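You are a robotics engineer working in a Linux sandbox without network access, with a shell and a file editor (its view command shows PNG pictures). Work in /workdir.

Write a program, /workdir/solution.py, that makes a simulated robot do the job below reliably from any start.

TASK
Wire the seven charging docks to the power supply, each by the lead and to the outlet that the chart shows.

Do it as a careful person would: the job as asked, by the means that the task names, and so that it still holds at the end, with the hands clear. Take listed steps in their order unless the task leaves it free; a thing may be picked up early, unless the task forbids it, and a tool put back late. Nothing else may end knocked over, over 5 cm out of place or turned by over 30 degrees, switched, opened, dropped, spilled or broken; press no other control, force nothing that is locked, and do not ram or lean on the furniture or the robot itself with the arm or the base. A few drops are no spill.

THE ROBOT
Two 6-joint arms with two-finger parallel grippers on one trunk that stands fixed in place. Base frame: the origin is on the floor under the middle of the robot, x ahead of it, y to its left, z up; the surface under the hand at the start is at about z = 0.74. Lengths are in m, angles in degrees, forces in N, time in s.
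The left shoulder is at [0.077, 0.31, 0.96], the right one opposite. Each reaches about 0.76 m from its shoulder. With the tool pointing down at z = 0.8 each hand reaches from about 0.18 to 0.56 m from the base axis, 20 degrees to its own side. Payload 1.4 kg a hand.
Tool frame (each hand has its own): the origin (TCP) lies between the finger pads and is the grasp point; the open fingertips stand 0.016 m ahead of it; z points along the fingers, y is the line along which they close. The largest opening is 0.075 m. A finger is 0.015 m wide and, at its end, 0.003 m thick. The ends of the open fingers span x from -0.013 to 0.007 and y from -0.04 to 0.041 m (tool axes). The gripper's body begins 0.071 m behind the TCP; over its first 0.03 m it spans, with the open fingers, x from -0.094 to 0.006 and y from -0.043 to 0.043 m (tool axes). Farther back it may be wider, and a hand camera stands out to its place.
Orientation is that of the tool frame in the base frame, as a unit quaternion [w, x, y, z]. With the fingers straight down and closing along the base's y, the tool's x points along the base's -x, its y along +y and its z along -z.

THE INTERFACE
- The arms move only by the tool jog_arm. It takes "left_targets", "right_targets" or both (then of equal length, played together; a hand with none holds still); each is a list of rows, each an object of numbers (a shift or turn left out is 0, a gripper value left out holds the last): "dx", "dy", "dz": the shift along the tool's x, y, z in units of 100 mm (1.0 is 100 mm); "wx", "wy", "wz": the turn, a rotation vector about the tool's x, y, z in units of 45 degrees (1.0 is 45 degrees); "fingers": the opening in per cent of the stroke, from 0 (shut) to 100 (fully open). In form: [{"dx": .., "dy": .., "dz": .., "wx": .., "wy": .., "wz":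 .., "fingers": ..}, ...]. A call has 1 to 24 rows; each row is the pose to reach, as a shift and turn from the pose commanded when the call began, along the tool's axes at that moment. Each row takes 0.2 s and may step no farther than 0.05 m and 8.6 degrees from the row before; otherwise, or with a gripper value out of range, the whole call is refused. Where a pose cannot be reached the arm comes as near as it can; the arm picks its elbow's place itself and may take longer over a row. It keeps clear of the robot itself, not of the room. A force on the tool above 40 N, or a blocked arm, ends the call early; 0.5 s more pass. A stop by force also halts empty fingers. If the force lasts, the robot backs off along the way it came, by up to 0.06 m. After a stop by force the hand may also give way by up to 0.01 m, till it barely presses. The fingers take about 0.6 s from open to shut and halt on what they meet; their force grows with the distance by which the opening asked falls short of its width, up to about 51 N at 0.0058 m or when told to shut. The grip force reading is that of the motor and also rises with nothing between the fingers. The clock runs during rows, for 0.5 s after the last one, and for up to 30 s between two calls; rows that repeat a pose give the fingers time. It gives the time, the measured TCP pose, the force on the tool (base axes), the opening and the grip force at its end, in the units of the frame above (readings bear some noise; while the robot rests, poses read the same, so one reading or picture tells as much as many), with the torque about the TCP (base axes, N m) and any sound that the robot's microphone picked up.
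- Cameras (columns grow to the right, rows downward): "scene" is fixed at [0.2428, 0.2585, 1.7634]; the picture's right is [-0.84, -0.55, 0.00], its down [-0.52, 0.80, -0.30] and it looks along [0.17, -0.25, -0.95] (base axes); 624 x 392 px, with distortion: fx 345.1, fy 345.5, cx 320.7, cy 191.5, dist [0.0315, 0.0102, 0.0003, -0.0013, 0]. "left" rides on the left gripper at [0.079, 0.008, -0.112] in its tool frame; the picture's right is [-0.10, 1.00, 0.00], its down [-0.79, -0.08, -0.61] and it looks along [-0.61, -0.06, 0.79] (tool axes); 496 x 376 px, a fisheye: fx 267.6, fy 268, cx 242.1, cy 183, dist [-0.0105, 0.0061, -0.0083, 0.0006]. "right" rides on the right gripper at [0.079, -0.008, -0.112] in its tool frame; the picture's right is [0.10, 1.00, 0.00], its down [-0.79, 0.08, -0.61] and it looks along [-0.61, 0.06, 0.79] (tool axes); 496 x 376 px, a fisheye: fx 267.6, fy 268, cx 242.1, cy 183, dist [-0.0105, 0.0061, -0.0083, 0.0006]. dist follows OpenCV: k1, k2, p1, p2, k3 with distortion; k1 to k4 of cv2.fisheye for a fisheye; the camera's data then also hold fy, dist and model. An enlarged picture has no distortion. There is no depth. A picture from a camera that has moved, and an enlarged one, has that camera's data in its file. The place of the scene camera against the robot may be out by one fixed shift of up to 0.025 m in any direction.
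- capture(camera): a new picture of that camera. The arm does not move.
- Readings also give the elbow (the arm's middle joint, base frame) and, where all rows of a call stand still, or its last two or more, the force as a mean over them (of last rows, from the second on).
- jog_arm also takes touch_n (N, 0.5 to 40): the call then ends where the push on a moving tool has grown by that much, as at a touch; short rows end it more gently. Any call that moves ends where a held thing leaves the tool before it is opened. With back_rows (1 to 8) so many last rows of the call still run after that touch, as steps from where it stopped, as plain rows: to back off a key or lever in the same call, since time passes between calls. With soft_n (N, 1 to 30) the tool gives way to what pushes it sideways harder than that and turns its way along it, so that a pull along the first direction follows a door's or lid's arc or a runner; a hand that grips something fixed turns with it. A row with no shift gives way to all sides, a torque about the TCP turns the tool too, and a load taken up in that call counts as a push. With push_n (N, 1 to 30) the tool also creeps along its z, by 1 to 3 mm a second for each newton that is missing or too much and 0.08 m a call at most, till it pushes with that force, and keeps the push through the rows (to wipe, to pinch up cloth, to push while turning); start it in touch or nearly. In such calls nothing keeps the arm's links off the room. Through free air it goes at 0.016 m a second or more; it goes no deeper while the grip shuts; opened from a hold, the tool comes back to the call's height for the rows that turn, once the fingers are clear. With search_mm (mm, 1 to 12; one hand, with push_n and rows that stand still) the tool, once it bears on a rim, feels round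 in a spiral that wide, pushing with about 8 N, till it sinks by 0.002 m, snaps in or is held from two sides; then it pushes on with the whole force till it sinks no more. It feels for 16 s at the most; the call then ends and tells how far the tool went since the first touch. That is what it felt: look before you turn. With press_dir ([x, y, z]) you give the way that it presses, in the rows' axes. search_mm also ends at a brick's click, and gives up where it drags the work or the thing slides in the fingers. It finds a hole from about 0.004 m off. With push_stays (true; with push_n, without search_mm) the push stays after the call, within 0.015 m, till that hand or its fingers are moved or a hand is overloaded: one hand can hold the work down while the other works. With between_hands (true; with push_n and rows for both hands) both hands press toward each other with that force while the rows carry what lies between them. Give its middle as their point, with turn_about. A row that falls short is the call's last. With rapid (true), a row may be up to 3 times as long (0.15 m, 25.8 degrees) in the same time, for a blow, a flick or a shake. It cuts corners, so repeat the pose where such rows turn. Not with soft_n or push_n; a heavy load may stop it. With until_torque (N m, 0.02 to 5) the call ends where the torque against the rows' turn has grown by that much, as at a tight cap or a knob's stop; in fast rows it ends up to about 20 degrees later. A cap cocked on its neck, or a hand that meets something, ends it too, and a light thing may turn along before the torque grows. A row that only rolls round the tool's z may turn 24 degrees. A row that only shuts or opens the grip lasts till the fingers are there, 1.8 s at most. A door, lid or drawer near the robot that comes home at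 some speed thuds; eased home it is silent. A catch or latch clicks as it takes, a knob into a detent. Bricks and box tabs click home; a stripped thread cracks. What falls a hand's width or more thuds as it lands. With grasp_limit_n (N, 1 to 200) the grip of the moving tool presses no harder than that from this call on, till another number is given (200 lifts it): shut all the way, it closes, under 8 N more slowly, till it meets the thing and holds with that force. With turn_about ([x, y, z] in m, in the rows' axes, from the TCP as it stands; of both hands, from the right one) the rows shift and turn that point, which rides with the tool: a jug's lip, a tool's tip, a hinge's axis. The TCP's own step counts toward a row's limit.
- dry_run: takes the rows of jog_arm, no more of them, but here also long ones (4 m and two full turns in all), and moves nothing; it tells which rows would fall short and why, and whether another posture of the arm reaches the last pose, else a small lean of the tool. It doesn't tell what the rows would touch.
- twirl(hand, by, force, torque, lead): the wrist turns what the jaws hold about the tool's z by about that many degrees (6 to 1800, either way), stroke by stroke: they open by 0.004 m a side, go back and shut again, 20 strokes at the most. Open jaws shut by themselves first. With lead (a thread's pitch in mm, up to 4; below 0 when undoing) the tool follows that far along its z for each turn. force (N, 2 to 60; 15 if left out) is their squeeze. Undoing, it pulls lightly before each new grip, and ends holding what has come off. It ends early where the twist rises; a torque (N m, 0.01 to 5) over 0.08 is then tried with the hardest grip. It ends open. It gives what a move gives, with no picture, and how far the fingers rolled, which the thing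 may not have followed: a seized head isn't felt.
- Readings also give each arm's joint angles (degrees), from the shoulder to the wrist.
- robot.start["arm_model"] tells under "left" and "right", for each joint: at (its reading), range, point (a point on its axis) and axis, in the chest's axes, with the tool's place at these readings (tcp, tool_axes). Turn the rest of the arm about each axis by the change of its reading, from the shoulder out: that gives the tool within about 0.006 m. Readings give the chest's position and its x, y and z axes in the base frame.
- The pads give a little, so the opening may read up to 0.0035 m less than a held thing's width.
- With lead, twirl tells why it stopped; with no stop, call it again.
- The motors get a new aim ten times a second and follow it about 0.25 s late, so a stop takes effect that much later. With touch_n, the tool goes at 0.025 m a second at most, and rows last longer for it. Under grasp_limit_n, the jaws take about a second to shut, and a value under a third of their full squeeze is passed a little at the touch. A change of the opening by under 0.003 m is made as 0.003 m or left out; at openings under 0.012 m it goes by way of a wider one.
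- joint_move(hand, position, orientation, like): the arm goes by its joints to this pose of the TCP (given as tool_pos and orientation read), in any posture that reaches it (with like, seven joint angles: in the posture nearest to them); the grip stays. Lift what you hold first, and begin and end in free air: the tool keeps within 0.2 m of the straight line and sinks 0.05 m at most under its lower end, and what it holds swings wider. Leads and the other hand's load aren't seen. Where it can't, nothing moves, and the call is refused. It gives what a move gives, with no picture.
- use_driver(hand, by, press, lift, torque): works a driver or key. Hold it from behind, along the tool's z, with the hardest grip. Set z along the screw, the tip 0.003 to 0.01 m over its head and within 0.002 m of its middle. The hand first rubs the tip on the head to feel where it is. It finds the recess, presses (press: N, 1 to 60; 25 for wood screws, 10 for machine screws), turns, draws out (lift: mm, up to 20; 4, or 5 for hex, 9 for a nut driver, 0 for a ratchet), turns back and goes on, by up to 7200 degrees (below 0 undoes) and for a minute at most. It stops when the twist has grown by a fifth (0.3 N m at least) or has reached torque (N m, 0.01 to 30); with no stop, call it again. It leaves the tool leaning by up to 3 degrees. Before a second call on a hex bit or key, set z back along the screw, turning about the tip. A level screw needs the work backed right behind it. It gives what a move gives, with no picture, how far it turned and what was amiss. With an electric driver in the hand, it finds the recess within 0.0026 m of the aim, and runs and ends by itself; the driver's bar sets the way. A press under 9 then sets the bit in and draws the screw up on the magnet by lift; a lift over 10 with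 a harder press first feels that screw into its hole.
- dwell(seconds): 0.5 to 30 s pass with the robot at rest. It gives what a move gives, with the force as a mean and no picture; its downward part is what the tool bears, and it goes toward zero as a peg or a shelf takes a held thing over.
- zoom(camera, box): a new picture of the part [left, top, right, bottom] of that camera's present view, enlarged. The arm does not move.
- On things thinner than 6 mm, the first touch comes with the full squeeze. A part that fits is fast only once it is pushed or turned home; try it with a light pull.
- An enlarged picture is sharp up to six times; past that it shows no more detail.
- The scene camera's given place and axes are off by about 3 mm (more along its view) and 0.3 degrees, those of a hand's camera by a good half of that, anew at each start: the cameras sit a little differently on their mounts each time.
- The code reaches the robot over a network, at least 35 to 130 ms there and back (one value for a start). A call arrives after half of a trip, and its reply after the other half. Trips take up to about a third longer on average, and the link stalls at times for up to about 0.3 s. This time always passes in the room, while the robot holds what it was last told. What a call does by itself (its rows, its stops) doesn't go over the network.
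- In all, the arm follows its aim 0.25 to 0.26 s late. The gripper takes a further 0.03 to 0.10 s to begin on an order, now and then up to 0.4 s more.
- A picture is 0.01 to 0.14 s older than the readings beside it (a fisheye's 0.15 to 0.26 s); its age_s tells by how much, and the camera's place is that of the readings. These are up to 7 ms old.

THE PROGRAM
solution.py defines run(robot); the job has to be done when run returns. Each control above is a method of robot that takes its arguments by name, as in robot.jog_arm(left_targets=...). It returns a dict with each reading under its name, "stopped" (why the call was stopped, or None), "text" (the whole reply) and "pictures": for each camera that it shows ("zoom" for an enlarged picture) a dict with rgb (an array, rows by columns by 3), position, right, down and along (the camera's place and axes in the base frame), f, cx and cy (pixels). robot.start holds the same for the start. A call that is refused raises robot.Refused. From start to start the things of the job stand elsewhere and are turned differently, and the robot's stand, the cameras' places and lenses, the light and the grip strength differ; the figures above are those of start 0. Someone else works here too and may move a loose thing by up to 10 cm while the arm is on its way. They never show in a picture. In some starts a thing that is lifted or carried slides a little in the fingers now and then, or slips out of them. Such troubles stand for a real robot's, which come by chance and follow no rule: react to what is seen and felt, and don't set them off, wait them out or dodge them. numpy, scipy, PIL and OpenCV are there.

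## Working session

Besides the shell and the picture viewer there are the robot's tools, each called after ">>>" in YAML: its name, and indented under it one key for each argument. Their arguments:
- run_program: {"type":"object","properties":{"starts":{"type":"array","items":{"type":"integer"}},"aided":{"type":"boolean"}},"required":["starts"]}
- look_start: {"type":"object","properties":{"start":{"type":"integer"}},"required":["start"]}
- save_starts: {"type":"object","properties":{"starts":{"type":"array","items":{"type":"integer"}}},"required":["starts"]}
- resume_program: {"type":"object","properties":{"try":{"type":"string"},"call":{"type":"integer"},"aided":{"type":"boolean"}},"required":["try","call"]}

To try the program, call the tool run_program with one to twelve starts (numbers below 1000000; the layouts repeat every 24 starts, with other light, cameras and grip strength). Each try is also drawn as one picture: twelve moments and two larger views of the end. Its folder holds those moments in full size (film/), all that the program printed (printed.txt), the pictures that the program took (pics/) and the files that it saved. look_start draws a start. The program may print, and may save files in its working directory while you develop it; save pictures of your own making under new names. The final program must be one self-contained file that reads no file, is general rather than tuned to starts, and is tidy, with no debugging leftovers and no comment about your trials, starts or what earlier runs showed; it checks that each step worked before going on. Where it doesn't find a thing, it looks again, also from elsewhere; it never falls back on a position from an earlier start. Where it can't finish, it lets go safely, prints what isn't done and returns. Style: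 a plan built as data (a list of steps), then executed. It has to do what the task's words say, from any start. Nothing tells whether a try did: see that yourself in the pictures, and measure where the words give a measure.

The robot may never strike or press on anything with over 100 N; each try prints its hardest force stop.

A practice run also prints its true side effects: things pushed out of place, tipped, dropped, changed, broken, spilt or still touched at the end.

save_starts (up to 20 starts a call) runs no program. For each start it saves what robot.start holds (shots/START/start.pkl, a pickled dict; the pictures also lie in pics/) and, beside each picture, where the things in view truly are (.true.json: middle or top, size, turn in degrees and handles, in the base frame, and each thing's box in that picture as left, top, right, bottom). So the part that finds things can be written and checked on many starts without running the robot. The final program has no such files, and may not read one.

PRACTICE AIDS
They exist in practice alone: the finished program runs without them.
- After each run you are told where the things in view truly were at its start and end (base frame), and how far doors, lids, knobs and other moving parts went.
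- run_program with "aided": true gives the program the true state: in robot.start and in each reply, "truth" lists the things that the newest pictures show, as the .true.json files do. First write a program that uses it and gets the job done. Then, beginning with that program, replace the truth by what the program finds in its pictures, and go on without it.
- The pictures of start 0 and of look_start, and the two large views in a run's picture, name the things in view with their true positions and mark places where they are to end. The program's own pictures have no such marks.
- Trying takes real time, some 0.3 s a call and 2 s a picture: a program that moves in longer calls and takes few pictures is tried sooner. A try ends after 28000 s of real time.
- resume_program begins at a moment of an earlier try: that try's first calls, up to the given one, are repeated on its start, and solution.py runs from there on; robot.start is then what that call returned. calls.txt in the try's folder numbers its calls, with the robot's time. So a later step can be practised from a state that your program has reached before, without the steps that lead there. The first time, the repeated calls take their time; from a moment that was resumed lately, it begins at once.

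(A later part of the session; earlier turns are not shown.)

```bash
cd /workdir; cat src/c_plugs.py src/e_cell.py
```

```text
# -------------------------------------------------------------------------- seeing the plugs

# A plug's frame lies in the middle of its body, with x toward the barrel.
RADIUS, HALF = 7.5 * MM, 14.55 * MM
TIP = np.array([24 * MM, 0, 0])
CABLE = 2.3 * MM  # the radius of a cable
LENGTH = 415 * MM  # of a lead, between the middles of its plugs
STRIDE = 5 * MM  # the step in which a cable is followed
HUES = {"red": 0, "orange": 23, "yellow": 50, "green": 138, "blue": 220, "purple": 275}
COLOURS = tuple(colour for _, colour, _ in CHART)


def plug_pose(x, y, z, heading, pitch=0.0):
    return pose(turn([0, 0, heading]) @ turn([0, -pitch, 0]), [x, y, z])


def heading_of(T):
    return np.arctan2(T[1, 0], T[0, 0])


def pitch_of(T):
    return np.arcsin(np.clip(T[2, 0], -1, 1))


def table_brightness(view, light, plain):
    """How bright the bare table would be at each pixel."""
    step = 6
    rows, columns = np.mgrid[:light.shape[0]:step, :light.shape[1]:step]
    pixels = np.stack([columns, rows], axis=-1)
    spots = view.on_plane(pixels, 2, TABLE)
    bare = plain[::step, ::step] & (view.rays(pixels)[..., 2] < -0.1) & ~on_station(spots)
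    values = light[::step, ::step]
    if bare.sum() < 50:
        return np.full_like(light, np.median(light))
    ground = np.full_like(values, np.percentile(values[bare], 65))
    for blur, low, high in ((14, 0.55, 1.35), (8, 0.75, 1.2), (6, 0.85, 1.12)):
        weight = (bare & (values > low * ground) & (values < high * ground)).astype(np.float32)
        total, count = (cv2.GaussianBlur(image, (0, 0), blur) for image in (values * weight, weight))
        ground = (total + 0.02 * ground) / (count + 0.02)
    return cv2.resize(ground, light.shape[::-1])


def colour_layers(view):
    """For each lead, an image that falls off at the lead's edge, and a mask of its colour."""
    if not hasattr(view, "layers"):
        rgb = cv2.GaussianBlur(view.rgb, (0, 0), 0.8)
        top = rgb.max(axis=2)
        plain = (top - rgb.min(axis=2) < 0.3 * top) & (top > 60)
        cast = np.median(rgb[plain], axis=0) if plain.sum() > 500 else np.ones(3)
        rgb = (rgb * cast.mean() / cast).astype(np.float32)
        hue, saturation, value = cv2.split(cv2.cvtColor(rgb, cv2.COLOR_RGB2HSV))
        off = np.abs((hue - np.array(list(HUES.values()))[:, None, None] + 180) % 360 - 180)
        chroma = saturation * value
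        vivid = (saturation > 0.3) & (chroma > 15)
        view.layers = {}
        for k, colour in enumerate(HUES):
            own = (off.argmin(axis=0) == k) & (off[k] < 35)
            softened = cv2.GaussianBlur(own.astype(np.float32), (0, 0), 0.7)
            view.layers[colour] = (chroma * np.minimum(1, 2 * softened), own & vivid)
        light = rgb.min(axis=2)
        ground = table_brightness(view, light, saturation < 0.2)
        view.layers["white"] = (light, (light > 1.14 * ground + 2) & (saturation < 0.2))
    return view.layers


def lead_masks(view, colour):
    """Where a lead shows in a picture, and where the other leads do."""
    layers = colour_layers(view)
    others = np.any([layers[other][1] for other in COLOURS if other != colour], axis=0)
    return layers[colour][1].astype(np.float32), others.astype(np.float32)


def share_of(view, mask, frame, xs, ys, z=0):
    """The share of a level patch (in mm, in a plug's or cable's frame) that a mask covers."""
    patch = np.stack(np.broadcast_arrays(np.asarray(xs)[:, None], ys, z), axis=-1) * MM
    return sample(mask, view.project(apply(frame, patch))).mean()


def outline(view, plug):
    """Points on the outline of a plug's body, in the plug's frame, with their picture normals."""
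    eye = apply(np.linalg.inv(plug), view.camera[:3, 3])
    facing = np.arctan2(eye[2], eye[1])
    spread = np.arccos(min(1.0, RADIUS / np.hypot(eye[1], eye[2])))
    points, tangents = [], []
    for angle in (facing - spread, facing + spread):
        for x in np.linspace(-HALF + 2 * MM, HALF - 2 * MM, 14):
            points.append([x, RADIUS * np.cos(angle), RADIUS * np.sin(angle)])
            tangents.append([1, 0, 0])
    for end in (-1, 1):
        far_rim = end * eye[0] > HALF
        middle, span = (facing + np.pi, np.pi - spread) if far_rim else (facing, spread)
        rim = RADIUS - 0.15 * MM
        for angle in middle + span * np.linspace(-0.85, 0.85, 16):
            points.append([end * (HALF - 0.5 * MM), rim * np.cos(angle), rim * np.sin(angle)])
            tangents.append([0, -np.sin(angle), np.cos(angle)])
    points, tangents = np.array(points), np.array(tangents)
    pixels = view.project(apply(plug, points))
    along = unit(view.project(apply(plug, points + 0.1 * MM * tangents)) - pixels)
    normals = np.c_[along[:, 1], -along[:, 0]]
    outward = np.sum(normals * (pixels - view.project(plug[:3, 3])), axis=1)
    normals *= np.sign(outward)[:, None]

    # Where the strain relief leaves the body there is no edge to see.
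    root, tail = view.project(apply(plug, [[-HALF, 0, 0], [-HALF - 25 * MM, 0, 0]]))
    share = np.clip((pixels - root) @ (tail - root) / np.sum((tail - root) ** 2), 0, 1)
    gap = np.linalg.norm(pixels - root - share[:, None] * (tail - root), axis=1)
    free = gap > 4.2 * MM * view.focal / view.local(plug[:3, 3])[2]
    return points[free], normals[free]


def fit_plug(view, colour, prior, slack, reach=4 * MM, tool=None):
    """Fits a plug's outline to the picture's edges, within slack (plug axes) of the prior.

    Returns the pose and the share of the unhidden outline that lies on an edge. If a tool holds
    the plug, its pads hide the flanks, and a white plug may be darker than what is behind it.
    """
    layer, plug, slack = colour_layers(view)[colour][0], prior, np.asarray(slack)
    step, agreement, others = np.zeros(6), 0.0, lead_masks(view, colour)[1]

    def moved(step):
        return prior @ pose(turn(step[3:]), step[:3])

    for window in reach * np.array([1, 0.7, 0.45, 0.3, 0.2]) + 0.4 * MM:
        points, normals = outline(view, plug)
        if tool is not None:
            ahead = np.maximum(points[:, 0], apply(np.linalg.inv(tool) @ plug, points)[:, 0])
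            bare = (np.abs(points[:, 1]) < 6.6 * MM) | (ahead > 7 * MM)
            points, normals = points[bare], normals[bare]
        pixels, scale = view.project(apply(plug, points)), view.focal / view.local(plug[:3, 3])[2]
        if not (scale > 0 and view.inside(pixels, 2).mean() > 0.7):
            return prior, 0.0
        offsets = np.arange(-np.ceil(window * scale) - 2, np.ceil(window * scale) + 2.1, 0.5)
        profile = sample(layer, pixels[:, None] + normals[:, None] * offsets[:, None])
        fall = -ndimage.gaussian_filter1d(profile, max(1.5, 0.25 * MM * scale), axis=1, order=1)
        fall = np.abs(fall) if tool is not None and colour == "white" else fall
        favoured = fall * np.exp(-0.5 * (offsets / (window * scale)) ** 2)
        each, at = np.arange(len(points)), 1 + favoured[:, 1:-1].argmax(axis=1)
        strength = fall[each, at]
        edge = offsets[at] + 0.5 * peak_offset(fall[each, at - 1], strength, fall[each, at + 1])
        trust = np.clip(strength / max(0.5 * np.percentile(strength, 75), 1.0), 0, 1)
        hidden = sample(others, pixels - normals * 1 * MM * scale) > 0.5
        trust *= view.inside(pixels, 2) & ~hidden
        found = pixels + normals * edge[:, None]

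        def misses(step):
            return np.sum((view.project(apply(moved(step), points)) - found) * normals, axis=1)

        noise = max(0.5, 0.15 * window * scale)
        for _ in range(4):
            miss = misses(step)
            slope = np.array([misses(step + 1e-5 * e) - miss for e in np.eye(6)]).T / 1e-5
            weight = trust ** 2 / noise ** 2 / (1 + (miss / noise) ** 2) / 4
            normal = slope.T @ (slope * weight[:, None]) + np.diag(slack ** -2.0)
            step = step - np.linalg.solve(normal, slope.T @ (weight * miss) + step / slack ** 2)
        plug = moved(step)
        on_edge = (np.abs(misses(step)) < max(1.0, 0.4 * MM * scale)) & (trust > 0.4)
        agreement = on_edge.mean() / max(1 - 0.8 * hidden.mean(), 0.6)
    return plug, agreement


def likeness(view, masks, middles, heading):
    """How well a lying plug at each of these places explains a lead's mask: about 1 at best."""
    own, others = masks
    axis, middles = np.array([np.cos(heading), np.sin(heading), 0]), middles[:, None]
    sight = unit(middles - view.camera[:3, 3])
    across = np.cross(axis, sight)
    overhang = RADIUS * np.abs(sight @ axis) / np.linalg.norm(across, axis=-1)

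    def shares(xs, ys, beyond=0):
        x, y = (grid.ravel() * MM for grid in np.meshgrid(xs, ys))
        pixels = view.project(middles + axis * (x + beyond * overhang)[..., None] + unit(across) * y[:, None])
        return sample(own, pixels).mean(axis=1), sample(others, pixels).mean(axis=1)

    body, over_body = shares([-12, -8, -4, 0, 4, 8, 12], [-5, 0, 5])
    tail, over_tail = shares([-17, -20, -23, -27], [0], -1)
    flanks = shares([-10, -3, 3, 10], [-10, 10])[0]
    nose = shares([17, 21], [-3, 0, 3], 1)[0]
    shoulders = shares([-18, -22], [-6.5, 6.5], -1)[0]
    return (0.8 * (body + 0.7 * np.minimum(over_body, body)) + 0.2 * (tail + 0.6 * over_tail)
            - 0.6 * flanks - 0.4 * nose - 0.3 * shoulders)


def overlaps(plug, places):
    """Whether these places are too near a plug to be the middle of another one."""
    along, aside, _ = np.abs(apply(np.linalg.inv(plug), places)).T
    return (along < 27 * MM) & (aside < 11.5 * MM)


def find_plugs(view, colour, area):
    """The plugs of one colour that lie in an area (x0, x1, y0, y1), also under other leads.

    Returns (merit, pose) for each, the surest first; the merit is about 2 at best.
    """
    xs, ys = np.arange(area[0], area[1], MM), np.arange(area[2], area[3], MM)
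    ground = np.stack(np.broadcast_arrays(xs[:, None], ys, TABLE + RADIUS), axis=-1)
    pixels, masks = view.project(ground), lead_masks(view, colour)
    own, others = ((sample(mask, pixels) > 0.5) & view.inside(pixels) & ~on_station(ground) for mask in masks)
    bridged = ndimage.binary_closing(own, iterations=5) & ndimage.binary_dilation(others)
    depth = ndimage.distance_transform_edt(own | bridged)
    thick = ndimage.binary_dilation((depth > 3.9) & (ndimage.maximum_filter(depth, size=21) < 17), iterations=2)
    places, headings = ground[::2, ::2][thick[::2, ::2]], np.arange(0, 360, 10) * DEG
    if len(places) == 0:
        return []
    scores = np.array([likeness(view, masks, places, heading) for heading in headings])
    slack = np.r_[10 * MM, 10 * MM, 2.5 * MM, 1e-6, 6 * DEG, 20 * DEG]
    plugs = []
    for _ in range(8):
        way, place = np.unravel_index(scores.argmax(), scores.shape)
        if scores.max() < 0.45:
            break
        plug, agreement = fit_plug(view, colour, plug_pose(*places[place], headings[way]), slack, 3 * MM)
        merit = scores.max() + agreement
        scores[:, np.linalg.norm(places - places[place], axis=1) < 6 * MM] = 0
        if (agreement > 0.45 and merit > 1.12 and share_of(view, masks[0], plug, range(-12, 13), range(-5, 6)) > 0.4
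                and not any(overlaps(other, plug[:3, 3]) for _, other in plugs)):
            plugs.append((merit, plug))
            scores[:, overlaps(plug, places)] = 0
    return sorted(plugs, key=lambda found: -found[0])


def trace_cable(view, colour, plug, length):
    """Follows a plug's cable back over the table, as long as it shows or lies under other leads.

    Returns, for every STRIDE, the length from the plug's middle and a frame with x toward the plug.
    """
    own, others = lead_masks(view, colour)
    bends = np.array([0, -7, 7, -16, 16, -28, 28]) * DEG
    start = apply(plug, [-HALF - STRIDE, 0, 0])
    paths, scores, gaps = np.array([[np.r_[start, heading_of(plug)]]]), np.zeros(1), np.zeros(1)
    for level in np.maximum(start[2] - 1 * MM * np.arange(length / STRIDE), TABLE + CABLE):
        headings = (paths[:, -1, 3, None] + bends).ravel()
        axes = np.c_[np.cos(headings), np.sin(headings), 0 * headings]
        points = np.repeat(paths[:, -1, :3], len(bends), axis=0) - STRIDE * axes
        points[:, 2] = level
        pixels = view.project(points[:, None] + np.cross(UP, axes)[:, None] * np.linspace(-2, 2, 5)[:, None] * MM)
        seen, hidden = (sample(mask, pixels).mean(axis=1) * view.inside(pixels[:, 2]) for mask in (own, others))
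        gaps = (np.repeat(gaps, len(bends)) + np.where(hidden > 0.4, 1, 3)) * (seen < 0.4)
        scores = (scores[:, None] - 1.5 * bends ** 2).ravel() + seen + 0.5 * hidden
        order = np.array([k for k in np.argsort(-scores) if gaps[k] < 9], int)
        if len(order) == 0:
            break
        steps = np.c_[points, headings]
        keep = order[np.sort(np.unique(np.round(steps[order] / [MM, MM, 1, 10 * DEG]), axis=0, return_index=True)[1])[:60]]
        paths = np.concatenate([paths[keep // len(bends)], steps[keep, None]], axis=1)
        scores, gaps = scores[keep], gaps[keep]
    steps = np.c_[paths[0, :, :3], ndimage.uniform_filter1d(paths[0, :, 3], 4)]
    return [(HALF + (k + 1) * STRIDE, plug_pose(*step)) for k, step in enumerate(steps)]


def last_crossing(view, colour, plug, covers, length):
    """How far behind a plug's middle a lead of the colours in covers still lies across it; else 0."""
    frames = [(back, plug @ pose(position=[-back, 0, 0])) for back in STRIDE * np.arange(1, 4)]
    frames += trace_cable(view, colour, plug, length)
    return max((back for mask in (lead_masks(view, cover)[0] for cover in covers)
                for back, frame in frames if share_of(view, mask, frame, [-2, 0, 2], [0]) > 0.5), default=0.0)


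# ------------------------------------------------------------------- getting to know the place

TILT = 30 * DEG
WIDE = (95, 20, 395, 320)  # a part of the hand camera's picture round the fingers
# The supply, the docks on their riser and the devices in them: front, half width, top.
BLOCKS = np.array([(0, 152, 20), (70, 325, 40), (75, 305, 70), (108, 300, 160)]) * MM


def box_round(middle, reach):
    return np.asarray(middle) + np.array(list(np.ndindex(2, 2, 2))) * 2 * np.asarray(reach) - reach


def clearance(tool, plugged=()):
    """How far the hand stays from the station and the plugs in these sockets; below 0 if it hits."""
    x, y, z = apply(tool, HAND).T[:, :, None]
    gaps = [np.maximum.reduce([BLOCKS[:, 0] - x, np.abs(y) - BLOCKS[:, 1], z - BLOCKS[:, 2]]).min()]
    for socket in plugged:
        face, side, level = SOCKETS[socket]
        gaps.append(np.maximum(face - 2 * HALF - x, np.hypot(y - side, z - level) - RADIUS).min())
    return min(gaps)


def take_bearings(arm, view):
    """Places a view by the sockets it shows and teaches the arm. Returns whether that worked."""
    prior = view.camera
    result = recognise_station(view) if len(arm.sightings) < 5 else follow_station(view)
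    if result is None:
        view.camera = prior
        return False
    if len(arm.sightings) == 0:
        arm.errors[:3] = view.camera[:3, 3] - prior[:3, 3]
    arm.learn(view.camera, result[1])
    return True


def park(arm):
    """Lifts a hand out of the other one's way, beside its own shoulder."""
    rest = arm.base @ tool_pose([0.30, arm.side * 0.33, 1.0], 0)
    if np.linalg.norm(arm.tool[:3, 3] - rest[:3, 3]) > 30 * MM:
        lifted = shifted(arm.tool, UP * max(0, rest[2, 3] - 0.1 - arm.tool[2, 3]))
        try:
            arm.move(lifted, rest, pace=45 * MM)
        except Trouble:
            aside = np.array([0, arm.side * 90 * MM, 0])
            arm.move(shifted(arm.tool, aside), shifted(lifted, aside), rest)


def calibrate(arm):
    """Finds the station and looks at it from several postures to learn the arm's errors."""
    for x, y, z in ((0.36, 0.08, 0.92), (0.36, -0.03, 0.92), (0.33, 0.2, 0.92), (0.3, 0.08, 0.95)):
        arm.move(arm.base @ tool_pose([x, arm.side * y, z], 25 * DEG), pace=45 * MM)
        if take_bearings(arm, arm.look(box=WIDE)):
            break
    else:
        raise Trouble(f"the {arm.name} hand does not find the power supply")
    for x, y, z, tilt, heading in ((-90, 0, 110, 35, -15), (-70, 60, 80, 20, 10), (-80, 150, 90, 35, -15),
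                                   (-90, 200, 130, 20, -35), (-130, 120, 150, 10, 0), (-70, 90, 90, 35, 0),
                                   (-60, 20, 80, 30, 0)):
        target = tool_pose(np.array([x, arm.side * y, z]) * MM, tilt * DEG, arm.side * heading * DEG)
        if arm.reaches(target):
            arm.move(target, pace=40 * MM)
            take_bearings(arm, arm.look(box=WIDE))
    if len(arm.sightings) < 5:
        raise Trouble(f"the {arm.name} hand sees too little of the station")
```

```bash
cd /workdir; cat src/d_arm.py
```

```text
# ----------------------------------------------------------------------------------- the arms

JOINTS = [0, 1, 3, 4, 5, 6]  # the readings hold a third joint that does not exist
STIFFNESS = np.array([80, 80, 80, 10, 10, 10])  # of the joints, in N m per radian
SHOULDER_AND_ELBOW, WRIST = [0, 1, 2], [3, 4]
POSTURE = np.array([0, 35, 100, 25, 90, 0]) * DEG  # joint angles in the middle of the work
STROKE = 75 * MM
STAND = (0.17, 0.9)  # front and top of the robot's own stand, with a margin, in the base frame
PARKED = (0.2, 0.93)  # inner side and underside of a parked hand, with a margin, in the base frame


def hand_points():
    """Points on the outside of the nearly shut fingers, the gripper's body and the camera."""
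    slices = np.array(((16, -6, 6, 14), (5, -15, 6, 16), (-10, -28, 6, 19), (-30, -45, 6, 28),
                       (-55, -66, 6, 40), (-71, -94, 6, 45), (-101, -94, 6, 50)))
    slices = np.vstack([slices, (slices[1:] + slices[:-1]) / 2, (-88, 60, 95, 30), (-125, 60, 110, 30)])
    return np.array([(x, side * half, z) for z, front, back, half in slices
                     for x in np.linspace(front, back, 4) for side in np.linspace(-1, 1, 5)]) * MM


HAND = hand_points()
HAND_AND_WRIST = np.vstack([HAND, np.array([(0, y, z) for y in (-68, 68) for z in (-130, -230)]) * MM])


class Arm:
    """One arm with its camera. It moves to true poses in the station frame.

    The true pose is base @ chain(joints + offsets), with the base, the joints' offsets and the
    camera's mount learned from every picture that shows the station.
    """

    def __init__(self, robot, name):
        self.robot, self.name = robot, name
        self.side = 1 if name == "left" else -1
        start = robot.start
        model = start["arm_model"][name]
        chest = pose(squared_up(np.array(start["chest axes"]).T), start["chest position"])
        self.zero = np.array(model["at"])[JOINTS] * DEG
        self.limits = np.array(model["range"])[JOINTS].T * DEG
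        self.pivots = apply(chest, np.array(model["point"])[JOINTS])
        self.axes = unit(np.array(model["axis"])[JOINTS] @ chest[:3, :3].T)
        self.home = chest @ pose(squared_up(np.array(model["tool_axes"]).T), model["tcp"])
        self.errors = np.zeros(18)
        self.sightings = []
        self.centres = []  # points midway between the fingers, as the camera saw them
        self.friction = np.array([0.42, 1.15, 1.0, 0.92, 0.62, 0.55]) * DEG
        self.bias = np.zeros(6)  # how far the command leads a joint in the middle of its friction
        self.strain = 0.0  # how far a load has bent the wrist in the last move
        self.command = None  # the commanded pose, where it is known
        self.partner = self
        self.sounds = ""
        self.read(start)
        self.lens = start["pictures"][name]
        self.mount = np.linalg.inv(self.chain(self.joints)[0]) @ camera_pose(self.lens)

    # Kinematics.

    def chain(self, joints):
        """The tool's pose in the base frame at these joint angles, and its Jacobian."""
        T, axes, pivots = np.eye(4), [], []
        for axis, pivot, angle in zip(self.axes, self.pivots, joints - self.zero):
            axes.append(T[:3, :3] @ axis)
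            pivots.append(apply(T, pivot))
            R = turn(axis * angle)
            T = T @ pose(R, pivot - R @ pivot)
        T = T @ self.home
        return T, np.vstack([np.cross(axes, T[:3, 3] - np.array(pivots)).T, np.transpose(axes)])

    def solve(self, T, joints):
        """The joint angles for a pose in the base frame, and whether they reach it."""
        for _ in range(30):
            reached, jacobian = self.chain(joints)
            error = difference(T, reached)
            if np.abs(error).max() < 1e-5:
                return joints, True
            step = np.linalg.solve(jacobian.T @ jacobian + 1e-5 * np.eye(6), jacobian.T @ error)
            joints = np.clip(joints + step * min(1, 0.5 / np.abs(step).max()), *self.limits)
        return joints, False

    def true_mount(self, errors):
        return pose(turn(errors[15:]), errors[12:15]) @ self.mount

    def true_poses(self, joints, errors):
        """The true poses of the tool and of the camera."""
        tool = pose(turn(errors[3:6]), errors[:3]) @ self.chain(joints + errors[6:12])[0]
        return tool, tool @ self.true_mount(errors)

    @property
    def base(self):
        return pose(turn(self.errors[3:6]), self.errors[:3])

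    @property
    def tool(self):
        return self.true_poses(self.joints, self.errors)[0]

    @property
    def camera(self):
        return self.true_poses(self.joints, self.errors)[1]

    def joints_for(self, T, near=POSTURE):
        """The joint angles for a true pose, and whether they reach it."""
        offsets = self.errors[6:12]
        joints, reached = self.solve(np.linalg.inv(self.base) @ T, near + offsets)
        return (joints - offsets, reached) if reached or near is POSTURE else self.joints_for(T)

    def slope(self, joints, point):
        """How a point of the tool moves in the station frame with each joint."""
        T, jacobian = self.chain(joints + self.errors[6:12])
        return self.base[:3, :3] @ (jacobian[:3] + np.cross(jacobian[3:].T, T[:3, :3] @ point).T)

    def reaches(self, T, elbow=45 * DEG):
        """Whether a true pose leaves the elbow this bent, and room to the limits, robot and bench."""
        _, side, level = apply(T, HAND_AND_WRIST).T
        if np.any((side < BENCH[0]) | ((side > BENCH[1]) & (level < BENCH[2]))):
            return False
        joints, reached = self.joints_for(T)
        low, high = self.limits + np.array([[3, 72, 3, 3, 3, 3], [-3, -3, -14, -2, -3, -3]]) * DEG
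        x, y, z = apply(self.chain(joints)[0], HAND_AND_WRIST).T
        return bool(reached and joints[2] > elbow and np.all((low < joints) & (joints < high))
                    and np.all((x > STAND[0]) | (z > STAND[1]))
                    and np.all((-self.side * y < PARKED[0]) | (z < PARKED[1])))

    # Readings and calibration.

    def read(self, reply):
        w, x, y, z = reply[f"{self.name}_orientation"]
        T = pose(Rotation.from_quat([x, y, z, w]).as_matrix(), reply[f"{self.name}_tool_pos"])
        self.angles = reply[f"{self.name}_joint angles"]
        self.joints = self.solve(T, np.array(self.angles)[JOINTS] * DEG)[0]
        self.width = reply[f"{self.name}_width"]
        self.sounds += str(reply.get("heard", ""))

    def learn(self, camera, information):
        """Takes in one more true camera pose, measured at the present joint angles."""
        floor = np.diag(np.r_[[0.4 * MM] * 3, [0.13 * DEG] * 3] ** 2)
        spread = np.linalg.inv(information + np.diag([1e2] * 3 + [1e1] * 3)) + floor
        self.sightings.append((self.joints, camera, np.linalg.cholesky(np.linalg.inv(spread)).T))
        for _ in range(3 if len(self.sightings) < 4 else 1):
            self.refit()

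    def refit(self):
        """Improves the arm's errors by one step, to fit all that its camera has seen."""
        scale = np.r_[[1.0] * 3, 1 * DEG, 1 * DEG, 20 * DEG, 0.2 * DEG, [0.8 * DEG] * 2,
                      [3 * DEG] * 3, [1.5 * MM] * 3, [0.2 * DEG] * 3]
        centre = np.median(self.centres, axis=0) if self.centres else None

        def misfit(errors):
            misses = [weight @ difference(seen, self.true_poses(joints, errors)[1])
                      for joints, seen, weight in self.sightings]
            aside = 0 if centre is None else apply(self.true_mount(errors), centre)[1]
            return np.r_[np.ravel(misses), aside / (0.3 * MM)]

        miss = misfit(self.errors)
        slope = np.array([misfit(self.errors + 1e-6 * e) - miss for e in np.eye(18)]).T / 1e-6
        size = np.linalg.norm(miss[:-1].reshape(-1, 6), axis=1) * (len(self.sightings) >= 8)
        weight = np.r_[np.repeat(1 / (1 + (size / (8 + 2 * np.median(size))) ** 2), 6), 1]
        normal = slope.T @ (slope * weight[:, None]) + np.diag(scale ** -2)
        pull = slope.T @ (weight * miss) + self.errors / scale ** 2
        self.errors = self.errors - np.linalg.solve(normal, pull)

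    def look(self, points=None, box=None):
        """An enlarged picture round these points of the station frame, or of this box."""
        if box is None:
            local = apply(np.linalg.inv(self.camera), points)
            radial = np.maximum(np.hypot(local[:, 0], local[:, 1]), 1e-9)
            bent = np.arctan2(radial, local[:, 2]) / radial * self.lens["f"]
            pixels = local[:, :2] * bent[:, None] + (self.lens["cx"], self.lens["cy"])
            size = np.array(self.lens["rgb"].shape[1::-1])
            low, high = (np.clip(corner, 0, size) for corner in (pixels.min(axis=0), pixels.max(axis=0)))
            half = np.maximum((high - low) / 2, 40)
            middle = np.clip((low + high) / 2, half, size - half)
            box = np.r_[middle - half, middle + half]
        picture = self.robot.zoom(camera=self.name, box=[int(round(side)) for side in box])["pictures"]["zoom"]
        self.joints = self.solve(camera_pose(picture) @ np.linalg.inv(self.mount), self.joints)[0]
        return View(picture, self.camera)

    # Motion.

    def settle(self):
        """Commands the pose that the arm is in. Returns whether the robot took that."""
        self.command = self.chain(self.joints)[0]
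        x, y, z, w = Rotation.from_matrix(self.command[:3, :3]).as_quat().tolist()
        try:
            self.read(self.robot.joint_move(hand=self.name, position=self.command[:3, 3].tolist(),
                                            orientation=[w, x, y, z], like=list(self.angles)))
        except self.robot.Refused as refusal:
            say("settle refused", refusal)
            return False
        return True

    def jog(self, rows):
        """Plays rows. Returns whether they ran to the end; a stop resets both arms' commands."""
        reply = self.robot.jog_arm(**{f"{self.name}_targets": rows})
        self.read(reply)
        if reply["stopped"] or "out of reach" in reply["text"]:
            say("  stop:", reply["stopped"] or reply["text"][reply["text"].find("out of reach"):][:150])
            self.command = self.partner.command = None
            self.partner.read(reply)
            return False
        return True

    def send(self, commands, opening=None):
        """Plays commanded poses (base frame). Returns whether they ran to the end."""
        known = self.command is not None or self.settle()
        steps, last = [], self.command
        for T in commands:
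            gap = difference(T, last)
            count = int(max(np.linalg.norm(gap[:3]) / 0.045, np.linalg.norm(gap[3:]) / (8 * DEG))) + 1
            steps += [nudged(last, gap * (k + 1) / count) for k in range(count)]
            last = T
        for first in range(0, len(steps), 24):
            rows = []
            for T in steps[first:first + 24]:
                local = np.linalg.inv(self.command) @ T
                values = np.r_[local[:3, 3] / 0.1, turn_vector(local[:3, :3]) / (45 * DEG)]
                rows.append(dict(zip(("dx", "dy", "dz", "wx", "wy", "wz"), values.tolist())))
                if opening is not None:
                    rows[-1]["fingers"] = 100 * opening / STROKE
            self.command = T
            if not self.jog(rows):
                return False
        if not known:
            self.command = None
        return True

    def track(self, path, free=True, opening=None):
        """Follows a path of joint angles, leading each joint by the lag that its friction causes."""
        commands, last, way = [], self.joints, np.zeros(6)
        for joints in path:
            moving = np.abs(joints - last) > 0.04 * DEG
            way = np.where(moving, np.sign(joints - last), way)
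            last = np.where(moving, joints, last)
            commands.append(self.chain(np.clip(joints + self.bias + way * self.friction, *self.limits))[0])
        if not self.send(commands, opening):
            return False
        short = (path[-1] - self.joints) * np.abs(way)
        self.strain = np.abs(self.bias + short)[WRIST].max()
        if free:
            self.bias = np.clip(self.bias + 0.6 * np.clip(short, -1.5 * DEG, 1.5 * DEG), -4 * DEG, 4 * DEG)
            self.friction = np.clip(self.friction + 0.1 * way * np.clip(short, -0.4 * DEG, 0.25 * DEG),
                                    0.2 * DEG, 1.6 * DEG)
        return True

    def move(self, *targets, pace=30 * MM, **options):
        """Goes along straight lines through true poses, pace metres a row, and ends gently."""
        marks, lengths, last = [self.joints], [0.0], self.tool
        for target in targets:
            gap = difference(target, last)
            rows = max(np.linalg.norm(gap[:3]) / pace, np.linalg.norm(gap[3:]) / (6.5 * DEG))
            count = int(rows) + 2
            for k in range(count):
                joints, reached = self.joints_for(nudged(last, gap * (k + 1) / count), marks[-1])
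                if reached:
                    swing = np.abs(joints - marks[-1]).max() / (8 * DEG)
                    lengths.append(lengths[-1] + max(rows / count, swing, 1e-6))
                    marks.append(joints)
            last = target
        if not reached:
            raise Trouble(f"the {self.name} arm does not reach there")
        steady = np.linspace(0, lengths[-1], int(lengths[-1]) + 2)[1:]
        stops = np.r_[steady[:-1], steady[-1] - np.array([0.5, 0.2, 0.05, 0]) * steady[0]]
        path = np.array([np.interp(stops, lengths, column) for column in np.transpose(marks)]).T
        if not self.track(path, **options):
            raise Trouble(f"the {self.name} arm was stopped on its way")

    def joints_toward(self, point, goal, which, axes):
        """Joint angles that bring a point of the tool to goal along some axes, by some joints."""
        joints = self.joints.copy()
        for _ in range(3):
            error = goal - apply(self.true_poses(joints, self.errors)[0], point)
            joints[which] += np.linalg.lstsq(axes @ self.slope(joints, point)[:, which], axes @ error, rcond=None)[0]
        return joints

    def creep(self, point, goal, free=True):
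        """Takes a point of the tool a short way to goal with the wrist held still."""
        step = self.joints_toward(point, goal, SHOULDER_AND_ELBOW, np.eye(3)) - self.joints
        step[np.abs(step) < 0.06 * DEG] = 0
        self.track([self.joints + step * share for share in (0.1, 0.35, 0.65, 0.9, 1)], free)

    def trim(self, point, goal, axes, tolerance=0.6 * MM):
        """Brings a point of the tool to goal along two axes by the wrist, which moves finely."""
        for _ in range(5):
            if np.abs(axes @ (goal - apply(self.tool, point))).max() < tolerance:
                break
            step = np.clip(self.joints_toward(point, goal, WRIST, axes) - self.joints, -3 * DEG, 3 * DEG)
            step[np.abs(step) < 0.1 * DEG] = 0
            self.track([self.joints + step] * 2)

    def press(self, target, point, forces):
        """Holds a true pose while a point of the tool pushes along x with these forces in turn.

        Each joint is led by just the angle that its spring needs, so the tool does not tip.
        """
        joints = self.joints_for(target, self.joints)[0]
        lead = self.slope(joints, point)[0] / STIFFNESS
        self.send([self.chain(joints + self.bias + lead * force)[0] for force in forces])

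    def relax(self):
        """Takes all push off the joints."""
        self.bias = np.clip(self.bias, -0.3 * DEG, 0.3 * DEG)
        if self.command is not None or not self.settle():
            self.send([self.chain(self.joints)[0]] * 2)

    def grip(self, opening):
        self.jog([{"fingers": 100 * opening / STROKE}] * 2)
```

```bash
cd /workdir; cat src/f_hand.py
```

```text
# ------------------------------------------------------------------------- handling one plug

OPENING = 22 * MM
GRIPPED = (12 * MM, 14.4 * MM)  # the opening that is read with a plug's body alone in the fingers
EMPTY = 0.5 * MM  # an opening under this means that the fingers hold nothing
HEEL = np.array([6 * MM, 0, 16 * MM])  # the rear corner of the fingertips, in the tool frame
CARRY = 80 * MM  # the height at which a plug clears the station's sockets and the other leads
CLEAR = -135 * MM  # plugs this far back lie behind the loops of the leads that are wired
ASIDE = 340 * MM  # plugs this far to the side lie beyond those loops
AT_REST = np.r_[4 * MM, 4 * MM, 1.5 * MM, 1e-6, 3 * DEG, 3 * DEG]  # slack of a plug seen before
IN_HAND = np.r_[4 * MM, 2 * MM, 1.5 * MM, 1e-6, 6 * DEG, 2 * DEG]  # slack of a held plug


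def holding(tilt=TILT, behind=3 * MM, shallower=0.0, reverse=False):
    """The pose of a held plug in the tool frame, with the fingertips behind its middle."""
    plug = plug_pose(behind + 16 * MM * np.sin(tilt), 0, -11 * MM - shallower, np.pi * reverse)
    return np.linalg.inv(tool_pose([0, 0, 0], tilt)) @ plug


def seated(socket, short=0.0):
    """The pose of a plug in a socket, or this far short of it."""
    return pose(position=SOCKETS[socket] - [HALF + short, 0, 0])


def tool_for(plug, hold):
    return plug @ np.linalg.inv(hold)


def is_firm(arm, hold, margin=0.0):
    """Whether the fingers have a plug's body so squarely that it cannot slip under a push."""
    along, _, height = apply(np.linalg.inv(hold), HEEL)
    return abs(along + 7.5 * MM) < 8.5 * MM - margin and height < 1 * MM - margin and 12.9 * MM < arm.width < GRIPPED[1]


def can_insert(arm, socket, hold, elbow=45 * DEG, room=7 * MM):
    tool = tool_for(seated(socket), hold)
    above = shifted(tool, [-42 * MM, 0, CARRY - SOCKETS[socket][2]])
    return clearance(tool) > room and arm.reaches(tool, elbow) and arm.reaches(above, elbow)


def backed_off(arm, tool, rise, back):
    """A pose above this one and behind it, as far as the arm has room for that."""
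    forward = unit(np.cross(tool[:3, 1], UP))
    spots = [shifted(tool, UP * rise - forward * back * share) for share in (1, 0.6, 0.3, 0)]
    return next(filter(arm.reaches, spots), spots[-1])


def hover(arm, place, hold, opening):
    """Comes in from behind, under what hangs over a place, and looks at it from close by."""
    tool = tool_for(place, hold)
    arm.move(backed_off(arm, tool, 75 * MM, 40 * MM), opening=opening)
    arm.move(backed_off(arm, tool, 30 * MM, 14 * MM), pace=20 * MM)
    return arm.look(box_round(place[:3, 3] + UP * 5 * MM, [34 * MM, 30 * MM, 17 * MM]))


def close_on(arm, place, hold):
    """Lowers the fingers the last of the way round a plug or a cable, and shuts them."""
    cradle, middle = hold[:3, 3], place[:3, 3]
    arm.move(shifted(tool_for(place, hold), UP * 12 * MM), pace=10 * MM)
    arm.trim(cradle, middle, place[:3, :2].T, 1 * MM)
    arm.creep(cradle, middle, free=False)
    short = (apply(arm.tool, cradle) - middle)[2]
    if short > 2 * MM:
        arm.creep(cradle, middle - UP * min(short, 5 * MM), free=False)
    say("down", round(short * 1000, 1), (apply(arm.tool, cradle) - middle) * 1000)
    arm.grip(0)


def grasp(arm, colour, plug, hold, sight=UP):
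    """Comes down on a plug and closes on it. Returns its pose in the hand.

    The plug may lie higher than was thought, along the line of sight on which it was seen.
    """
    view = hover(arm, plug, hold, OPENING)
    x, y = plug[:2, 3]
    priors = [shifted(plug, sight / sight[2] * rise * MM) for rise in (0, 6, 12)]
    priors += [other for _, other in find_plugs(view, colour, (x - 16 * MM, x + 16 * MM, y - 16 * MM, y + 16 * MM))
               if other[:3, 0] @ plug[:3, 0] > 0.9 and abs((other[:3, 3] - plug[:3, 3]) @ plug[:3, 1]) < 9 * MM]
    fits = [fit_plug(view, colour, prior, AT_REST, 5 * MM) for prior in priors]
    say("hover", *[show(p) + " %.2f" % a for p, a in fits])
    plug, agreement = max(fits, key=lambda fit: fit[1] - 0.01 * fit[0][2, 3] / MM - 0.01 * distance(fit[0], plug) / MM)
    if agreement < 0.4:
        raise Trouble(f"the {colour} plug is no longer where it was")
    close_on(arm, plug, hold)
    if arm.width > GRIPPED[1]:
        say("too wide", arm.width)
        arm.grip(OPENING - 2 * MM)
        arm.creep(hold[:3, 3], plug[:3, 3] + UP * 3.5 * MM, free=False)
        arm.grip(0)
    say("grip", arm.width)
    if arm.width < GRIPPED[0]:
        raise Trouble(f"the fingers missed the {colour} plug")
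    slip = (np.linalg.inv(plug) @ arm.tool @ hold)[:3, 3]
    return hold @ pose(position=-slip * [1, 0, 1])


def grasp_cable(arm, colour, place, hold):
    """Comes down on a cable and closes on it. The white one may not show in the hand's shade."""
    view = hover(arm, place, hold, 17 * MM)
    (own, others), offsets = lead_masks(view, colour), np.arange(-9, 9.1, 0.5)
    shares = [share_of(view, own, place, range(-6, 7), offset + np.arange(-2.5, 3)) - 0.02 * abs(offset)
              for offset in offsets]
    say("cable", offsets[np.argmax(shares)], round(max(shares), 2))
    if max(shares) > 0.4:
        place = shifted(place, place[:3, 1] * offsets[np.argmax(shares)] * MM)
    elif colour != "white" or share_of(view, others, place, range(-6, 7), range(-6, 7)) > 0.1:
        raise Trouble(f"the {colour} cable is no longer where it was")
    close_on(arm, place, hold)
    say("grip", arm.width)
    if not EMPTY < arm.width < 2.8 * MM or (arm.tool @ hold - place)[2, 3] > 7.5 * MM:
        raise Trouble(f"the fingers do not have the {colour} cable alone")


def check_hold(arm, colour, hold, also=()):
    """Measures how the plug sits in the fingers. Returns that and the picture."""
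    view = arm.look(np.vstack([apply(arm.tool @ hold, box_round([0, 0, 0], [20 * MM, 16 * MM, 14 * MM])), *also]))
    plug, agreement = fit_plug(view, colour, arm.tool @ hold, IN_HAND, tool=arm.tool)
    say("held", show(tool_pose([0, 0, 0], TILT) @ np.linalg.inv(arm.tool) @ plug), round(agreement, 2), "heel", apply(np.linalg.inv(plug) @ arm.tool, HEEL) * 1000, "expected", apply(np.linalg.inv(hold), HEEL) * 1000, "w", arm.width)
    if arm.width < GRIPPED[0] or agreement < 0.4:
        raise Trouble(f"the {colour} plug sits badly in the fingers")
    return np.linalg.inv(arm.tool) @ plug, view


def haul(arm, colour, *tools, pace=25 * MM):
    """Takes what the hand holds through these poses in stages, feeling for a snagged lead."""
    least = GRIPPED[0] if arm.width > GRIPPED[0] else EMPTY
    for tool in tools:
        for stage in stages(arm.tool, tool, 70 * MM):
            if not arm.joints_for(stage)[1] and tool is not tools[-1]:
                continue
            before = arm.tool
            arm.move(stage, pace=pace)
            say("  haul", show(arm.tool @ holding()), "strain %.1f" % (arm.strain / DEG), arm.width)
            if arm.width < least:
                raise Trouble(f"the {colour} lead slipped out of the fingers")
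            if arm.strain > 5 * DEG:
                arm.move(before, free=False)
                raise Trouble(f"the {colour} lead is snagged")


def carry(arm, colour, hold, goal, height):
    """Takes the held plug over to goal at this height."""
    rise = height - (arm.tool @ hold)[2, 3]
    lift = [backed_off(arm, arm.tool, rise, 0.3 * rise)] if rise > 12 * MM else []
    over = [tool_for(shifted(goal, UP * (height - goal[2, 3])), hold)] if height > goal[2, 3] + 8 * MM else []
    haul(arm, colour, *lift, *over, tool_for(goal, hold))


def aloft(arm, x, y, z, tilts=(30, 45, 60, 75, 90)):
    """A pose that the arm reaches at this height, as near to x and y as it can."""
    spots = (tool_pose([x + ahead * MM, y + arm.side * aside * MM, z], tilt * DEG)
             for aside in range(0, 300, 30) for ahead in (0, 20, 40) for tilt in tilts)
    return next(filter(arm.reaches, spots), arm.tool)


def swing_over(arm, colour, y, height):
    """Takes the held plug sideways in an arc, so that its cable is lifted over the other leads."""
    rise = max(CARRY - arm.tool[2, 3], 0)
    haul(arm, colour, backed_off(arm, arm.tool, rise, 0.3 * rise), aloft(arm, -55 * MM, y, height))


def draw_out(arm, colour, landing, toward):
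    """Lifts a lead by the held plug till it hangs clear of the others, and lays it on top of them.

    The plug is tipped up as it rises, so that what lies on it slides off. The other plug comes
    down near landing, and the hand ends beside that, on the side of toward.
    """
    x, y = min(arm.tool[0, 3], -80 * MM), np.clip(arm.tool[1, 3], -330 * MM, 330 * MM)
    back, side = landing
    offset = np.copysign(max(abs(toward - side) / 2, 60 * MM), toward - side)
    up = [aloft(arm, x, y, z * MM, (75, 60, 45, 90)) for z in (130, 250, 360, 460)]
    down = [aloft(arm, back + ahead * MM, side, z * MM) for ahead, z in ((30, 460), (30, 370), (-50, 260))]
    haul(arm, colour, *up, *down, aloft(arm, -110 * MM, side + offset, 130 * MM))


def withdraw(arm):
    """Lifts a hand above the leads."""
    rise = 115 * MM - arm.tool[2, 3]
    if rise > 10 * MM:
        arm.move(backed_off(arm, arm.tool, rise, 35 * MM))


def let_go(arm):
    """Opens the fingers a little and lifts them clear."""
    arm.relax()
    arm.grip(OPENING)
    arm.move(backed_off(arm, arm.tool, 36 * MM, 9 * MM), pace=12 * MM, free=False)
    withdraw(arm)


def lay_down(arm, colour, hold, spot):
    far = np.linalg.norm(difference(spot, arm.tool @ hold)[:2]) > 80 * MM
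    carry(arm, colour, hold, shifted(spot, UP * 12 * MM), 50 * MM if far else 20 * MM)
    arm.creep(hold[:3, 3], spot[:3, 3] + UP * 1 * MM, free=False)
    let_go(arm)


def tug(arm, colour, hold, spot):
    """Draws a plug by its held cable out from under what lies on it, and trails it to a spot."""
    out = shifted(arm.tool, UP * 10 * MM - (arm.tool @ hold)[:3, 0] * 35 * MM)
    end = shifted(tool_for(spot, hold), UP * 8 * MM)
    way = [out] if arm.reaches(out) and clearance(out) > 0 else []
    if abs(difference(end, (way or [arm.tool])[0])[:3] @ spot[:3, 1]) > 25 * MM:
        way.append(shifted(end, UP * 25 * MM + spot[:3, 0] * 45 * MM))
    haul(arm, colour, *way, end, pace=15 * MM)
    let_go(arm)


def push(arm, hold, mouth, depth, forces):
    """Pushes the held plug along the socket's axis. Returns how far its tip is from the mouth."""
    tip = apply(hold, TIP)
    arm.press(tool_for(pose(position=mouth - TIP + [depth, 0, 0]), hold), tip, forces)
    say("  push", forces, (apply(arm.tool, tip) - mouth) * 1000, arm.width, arm.sounds)
    return apply(arm.tool, tip) - mouth


def push_home(arm, hold, mouth):
    """Pushes ever harder while the plug stays on the socket's axis. Returns whether it went in."""
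    def is_straight(off):
        return np.abs(off[1:]).max() < 5 * MM and is_firm(arm, hold)

    arm.sounds = ""
    for depth, forces, deepest in ((8, (4, 4), 14), (10, (8, 11, 11), 18), (11, (11, 15, 18, 20, 20), 20),
                                   (12, (12, 18, 23, 26, 26), 22)):
        off = push(arm, hold, mouth, depth * MM, forces)
        if "snap" in arm.sounds:
            return True
        if off[0] > deepest * MM or not is_straight(off):
            break
    off = push(arm, hold, mouth, -10 * MM, (0, 0))
    if off[0] > 0 and is_straight(off):
        push(arm, hold, mouth, 12 * MM, (10, 18, 24, 28, 31, 31))
        return True
    return False


def insert(arm, colour, socket, gripped):
    """Lines the held plug up with the socket by sight and pushes it in till it snaps."""
    mouth, across, hold = SOCKETS[socket], np.eye(3)[1:], gripped

    def line_up():
        arm.move(tool_for(seated(socket, 32 * MM), hold), tool_for(seated(socket, 22 * MM), hold), pace=8 * MM)

    def measure():
        measured, view = check_hold(arm, colour, gripped, box_round(mouth, [0, 10 * MM, 10 * MM]))
        if not (is_firm(arm, measured) and can_insert(arm, socket, measured, 33 * DEG, 2 * MM)):
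            raise Trouble(f"the {colour} plug has shifted in the fingers")
        return measured, view

    carry(arm, colour, hold, seated(socket, 42 * MM), CARRY)
    line_up()
    take_bearings(arm, arm.look(box=WIDE))
    for aside in np.array([(0, 0, -0.6), (0, 0, -2), (0, 0, 1), (0, 2, -1), (0, -2, -1)]) * MM:
        hold, view = measure()
        if np.linalg.norm(difference(arm.tool @ hold, seated(socket))[4:]) > 2.5 * DEG:
            line_up()
            hold, view = measure()
        pixel = find_socket(view, mouth)
        goal = (mouth if pixel is None else view.on_plane(pixel, 0, mouth[0])) + aside
        tip = apply(hold, TIP)
        say("socket", pixel is not None, (goal - mouth) * 1000, "tip", (apply(arm.tool, tip) - goal) * 1000, "bias", arm.bias / DEG, "elbow %d" % (arm.joints[2] / DEG))
        arm.trim(tip, goal, across, 1.5 * MM)
        arm.creep(tip, goal - [3 * MM, 0, 0])
        arm.trim(tip, goal, across)
        say("near", (apply(arm.tool, tip) - goal) * 1000)
        if np.abs(across @ (apply(arm.tool, tip) - goal)).max() < 2 * MM:
            arm.creep(tip, goal + [7 * MM, 0, 0], free=False)
            say("poke", (apply(arm.tool, tip) - goal) * 1000)
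            if push_home(arm, hold, goal):
                return
        line_up()
    raise Trouble(f"the {colour} plug does not go into {socket}")


def free_hand(arm):
    """Lays down whatever a hand holds after a step went wrong, and lifts it."""
    x, y, z = arm.tool[:3, 3]
    if EMPTY < arm.width < 16 * MM and z > 5 * MM:
        spots = [tool_pose([min(x, back), y, TABLE + 23 * MM], tilt) for back in (CLEAR, -90 * MM) for tilt in (TILT, 0)]
        down = next(filter(arm.reaches, spots), spots[2])
        with contextlib.suppress(Trouble):
            arm.move(shifted(arm.tool, [down[0, 3] - x, 0, 0]), down, pace=15 * MM, free=False)
    with contextlib.suppress(Trouble):
        if arm.width < OPENING - 1 * MM or z < 20 * MM:
            let_go(arm)
        withdraw(arm)
```

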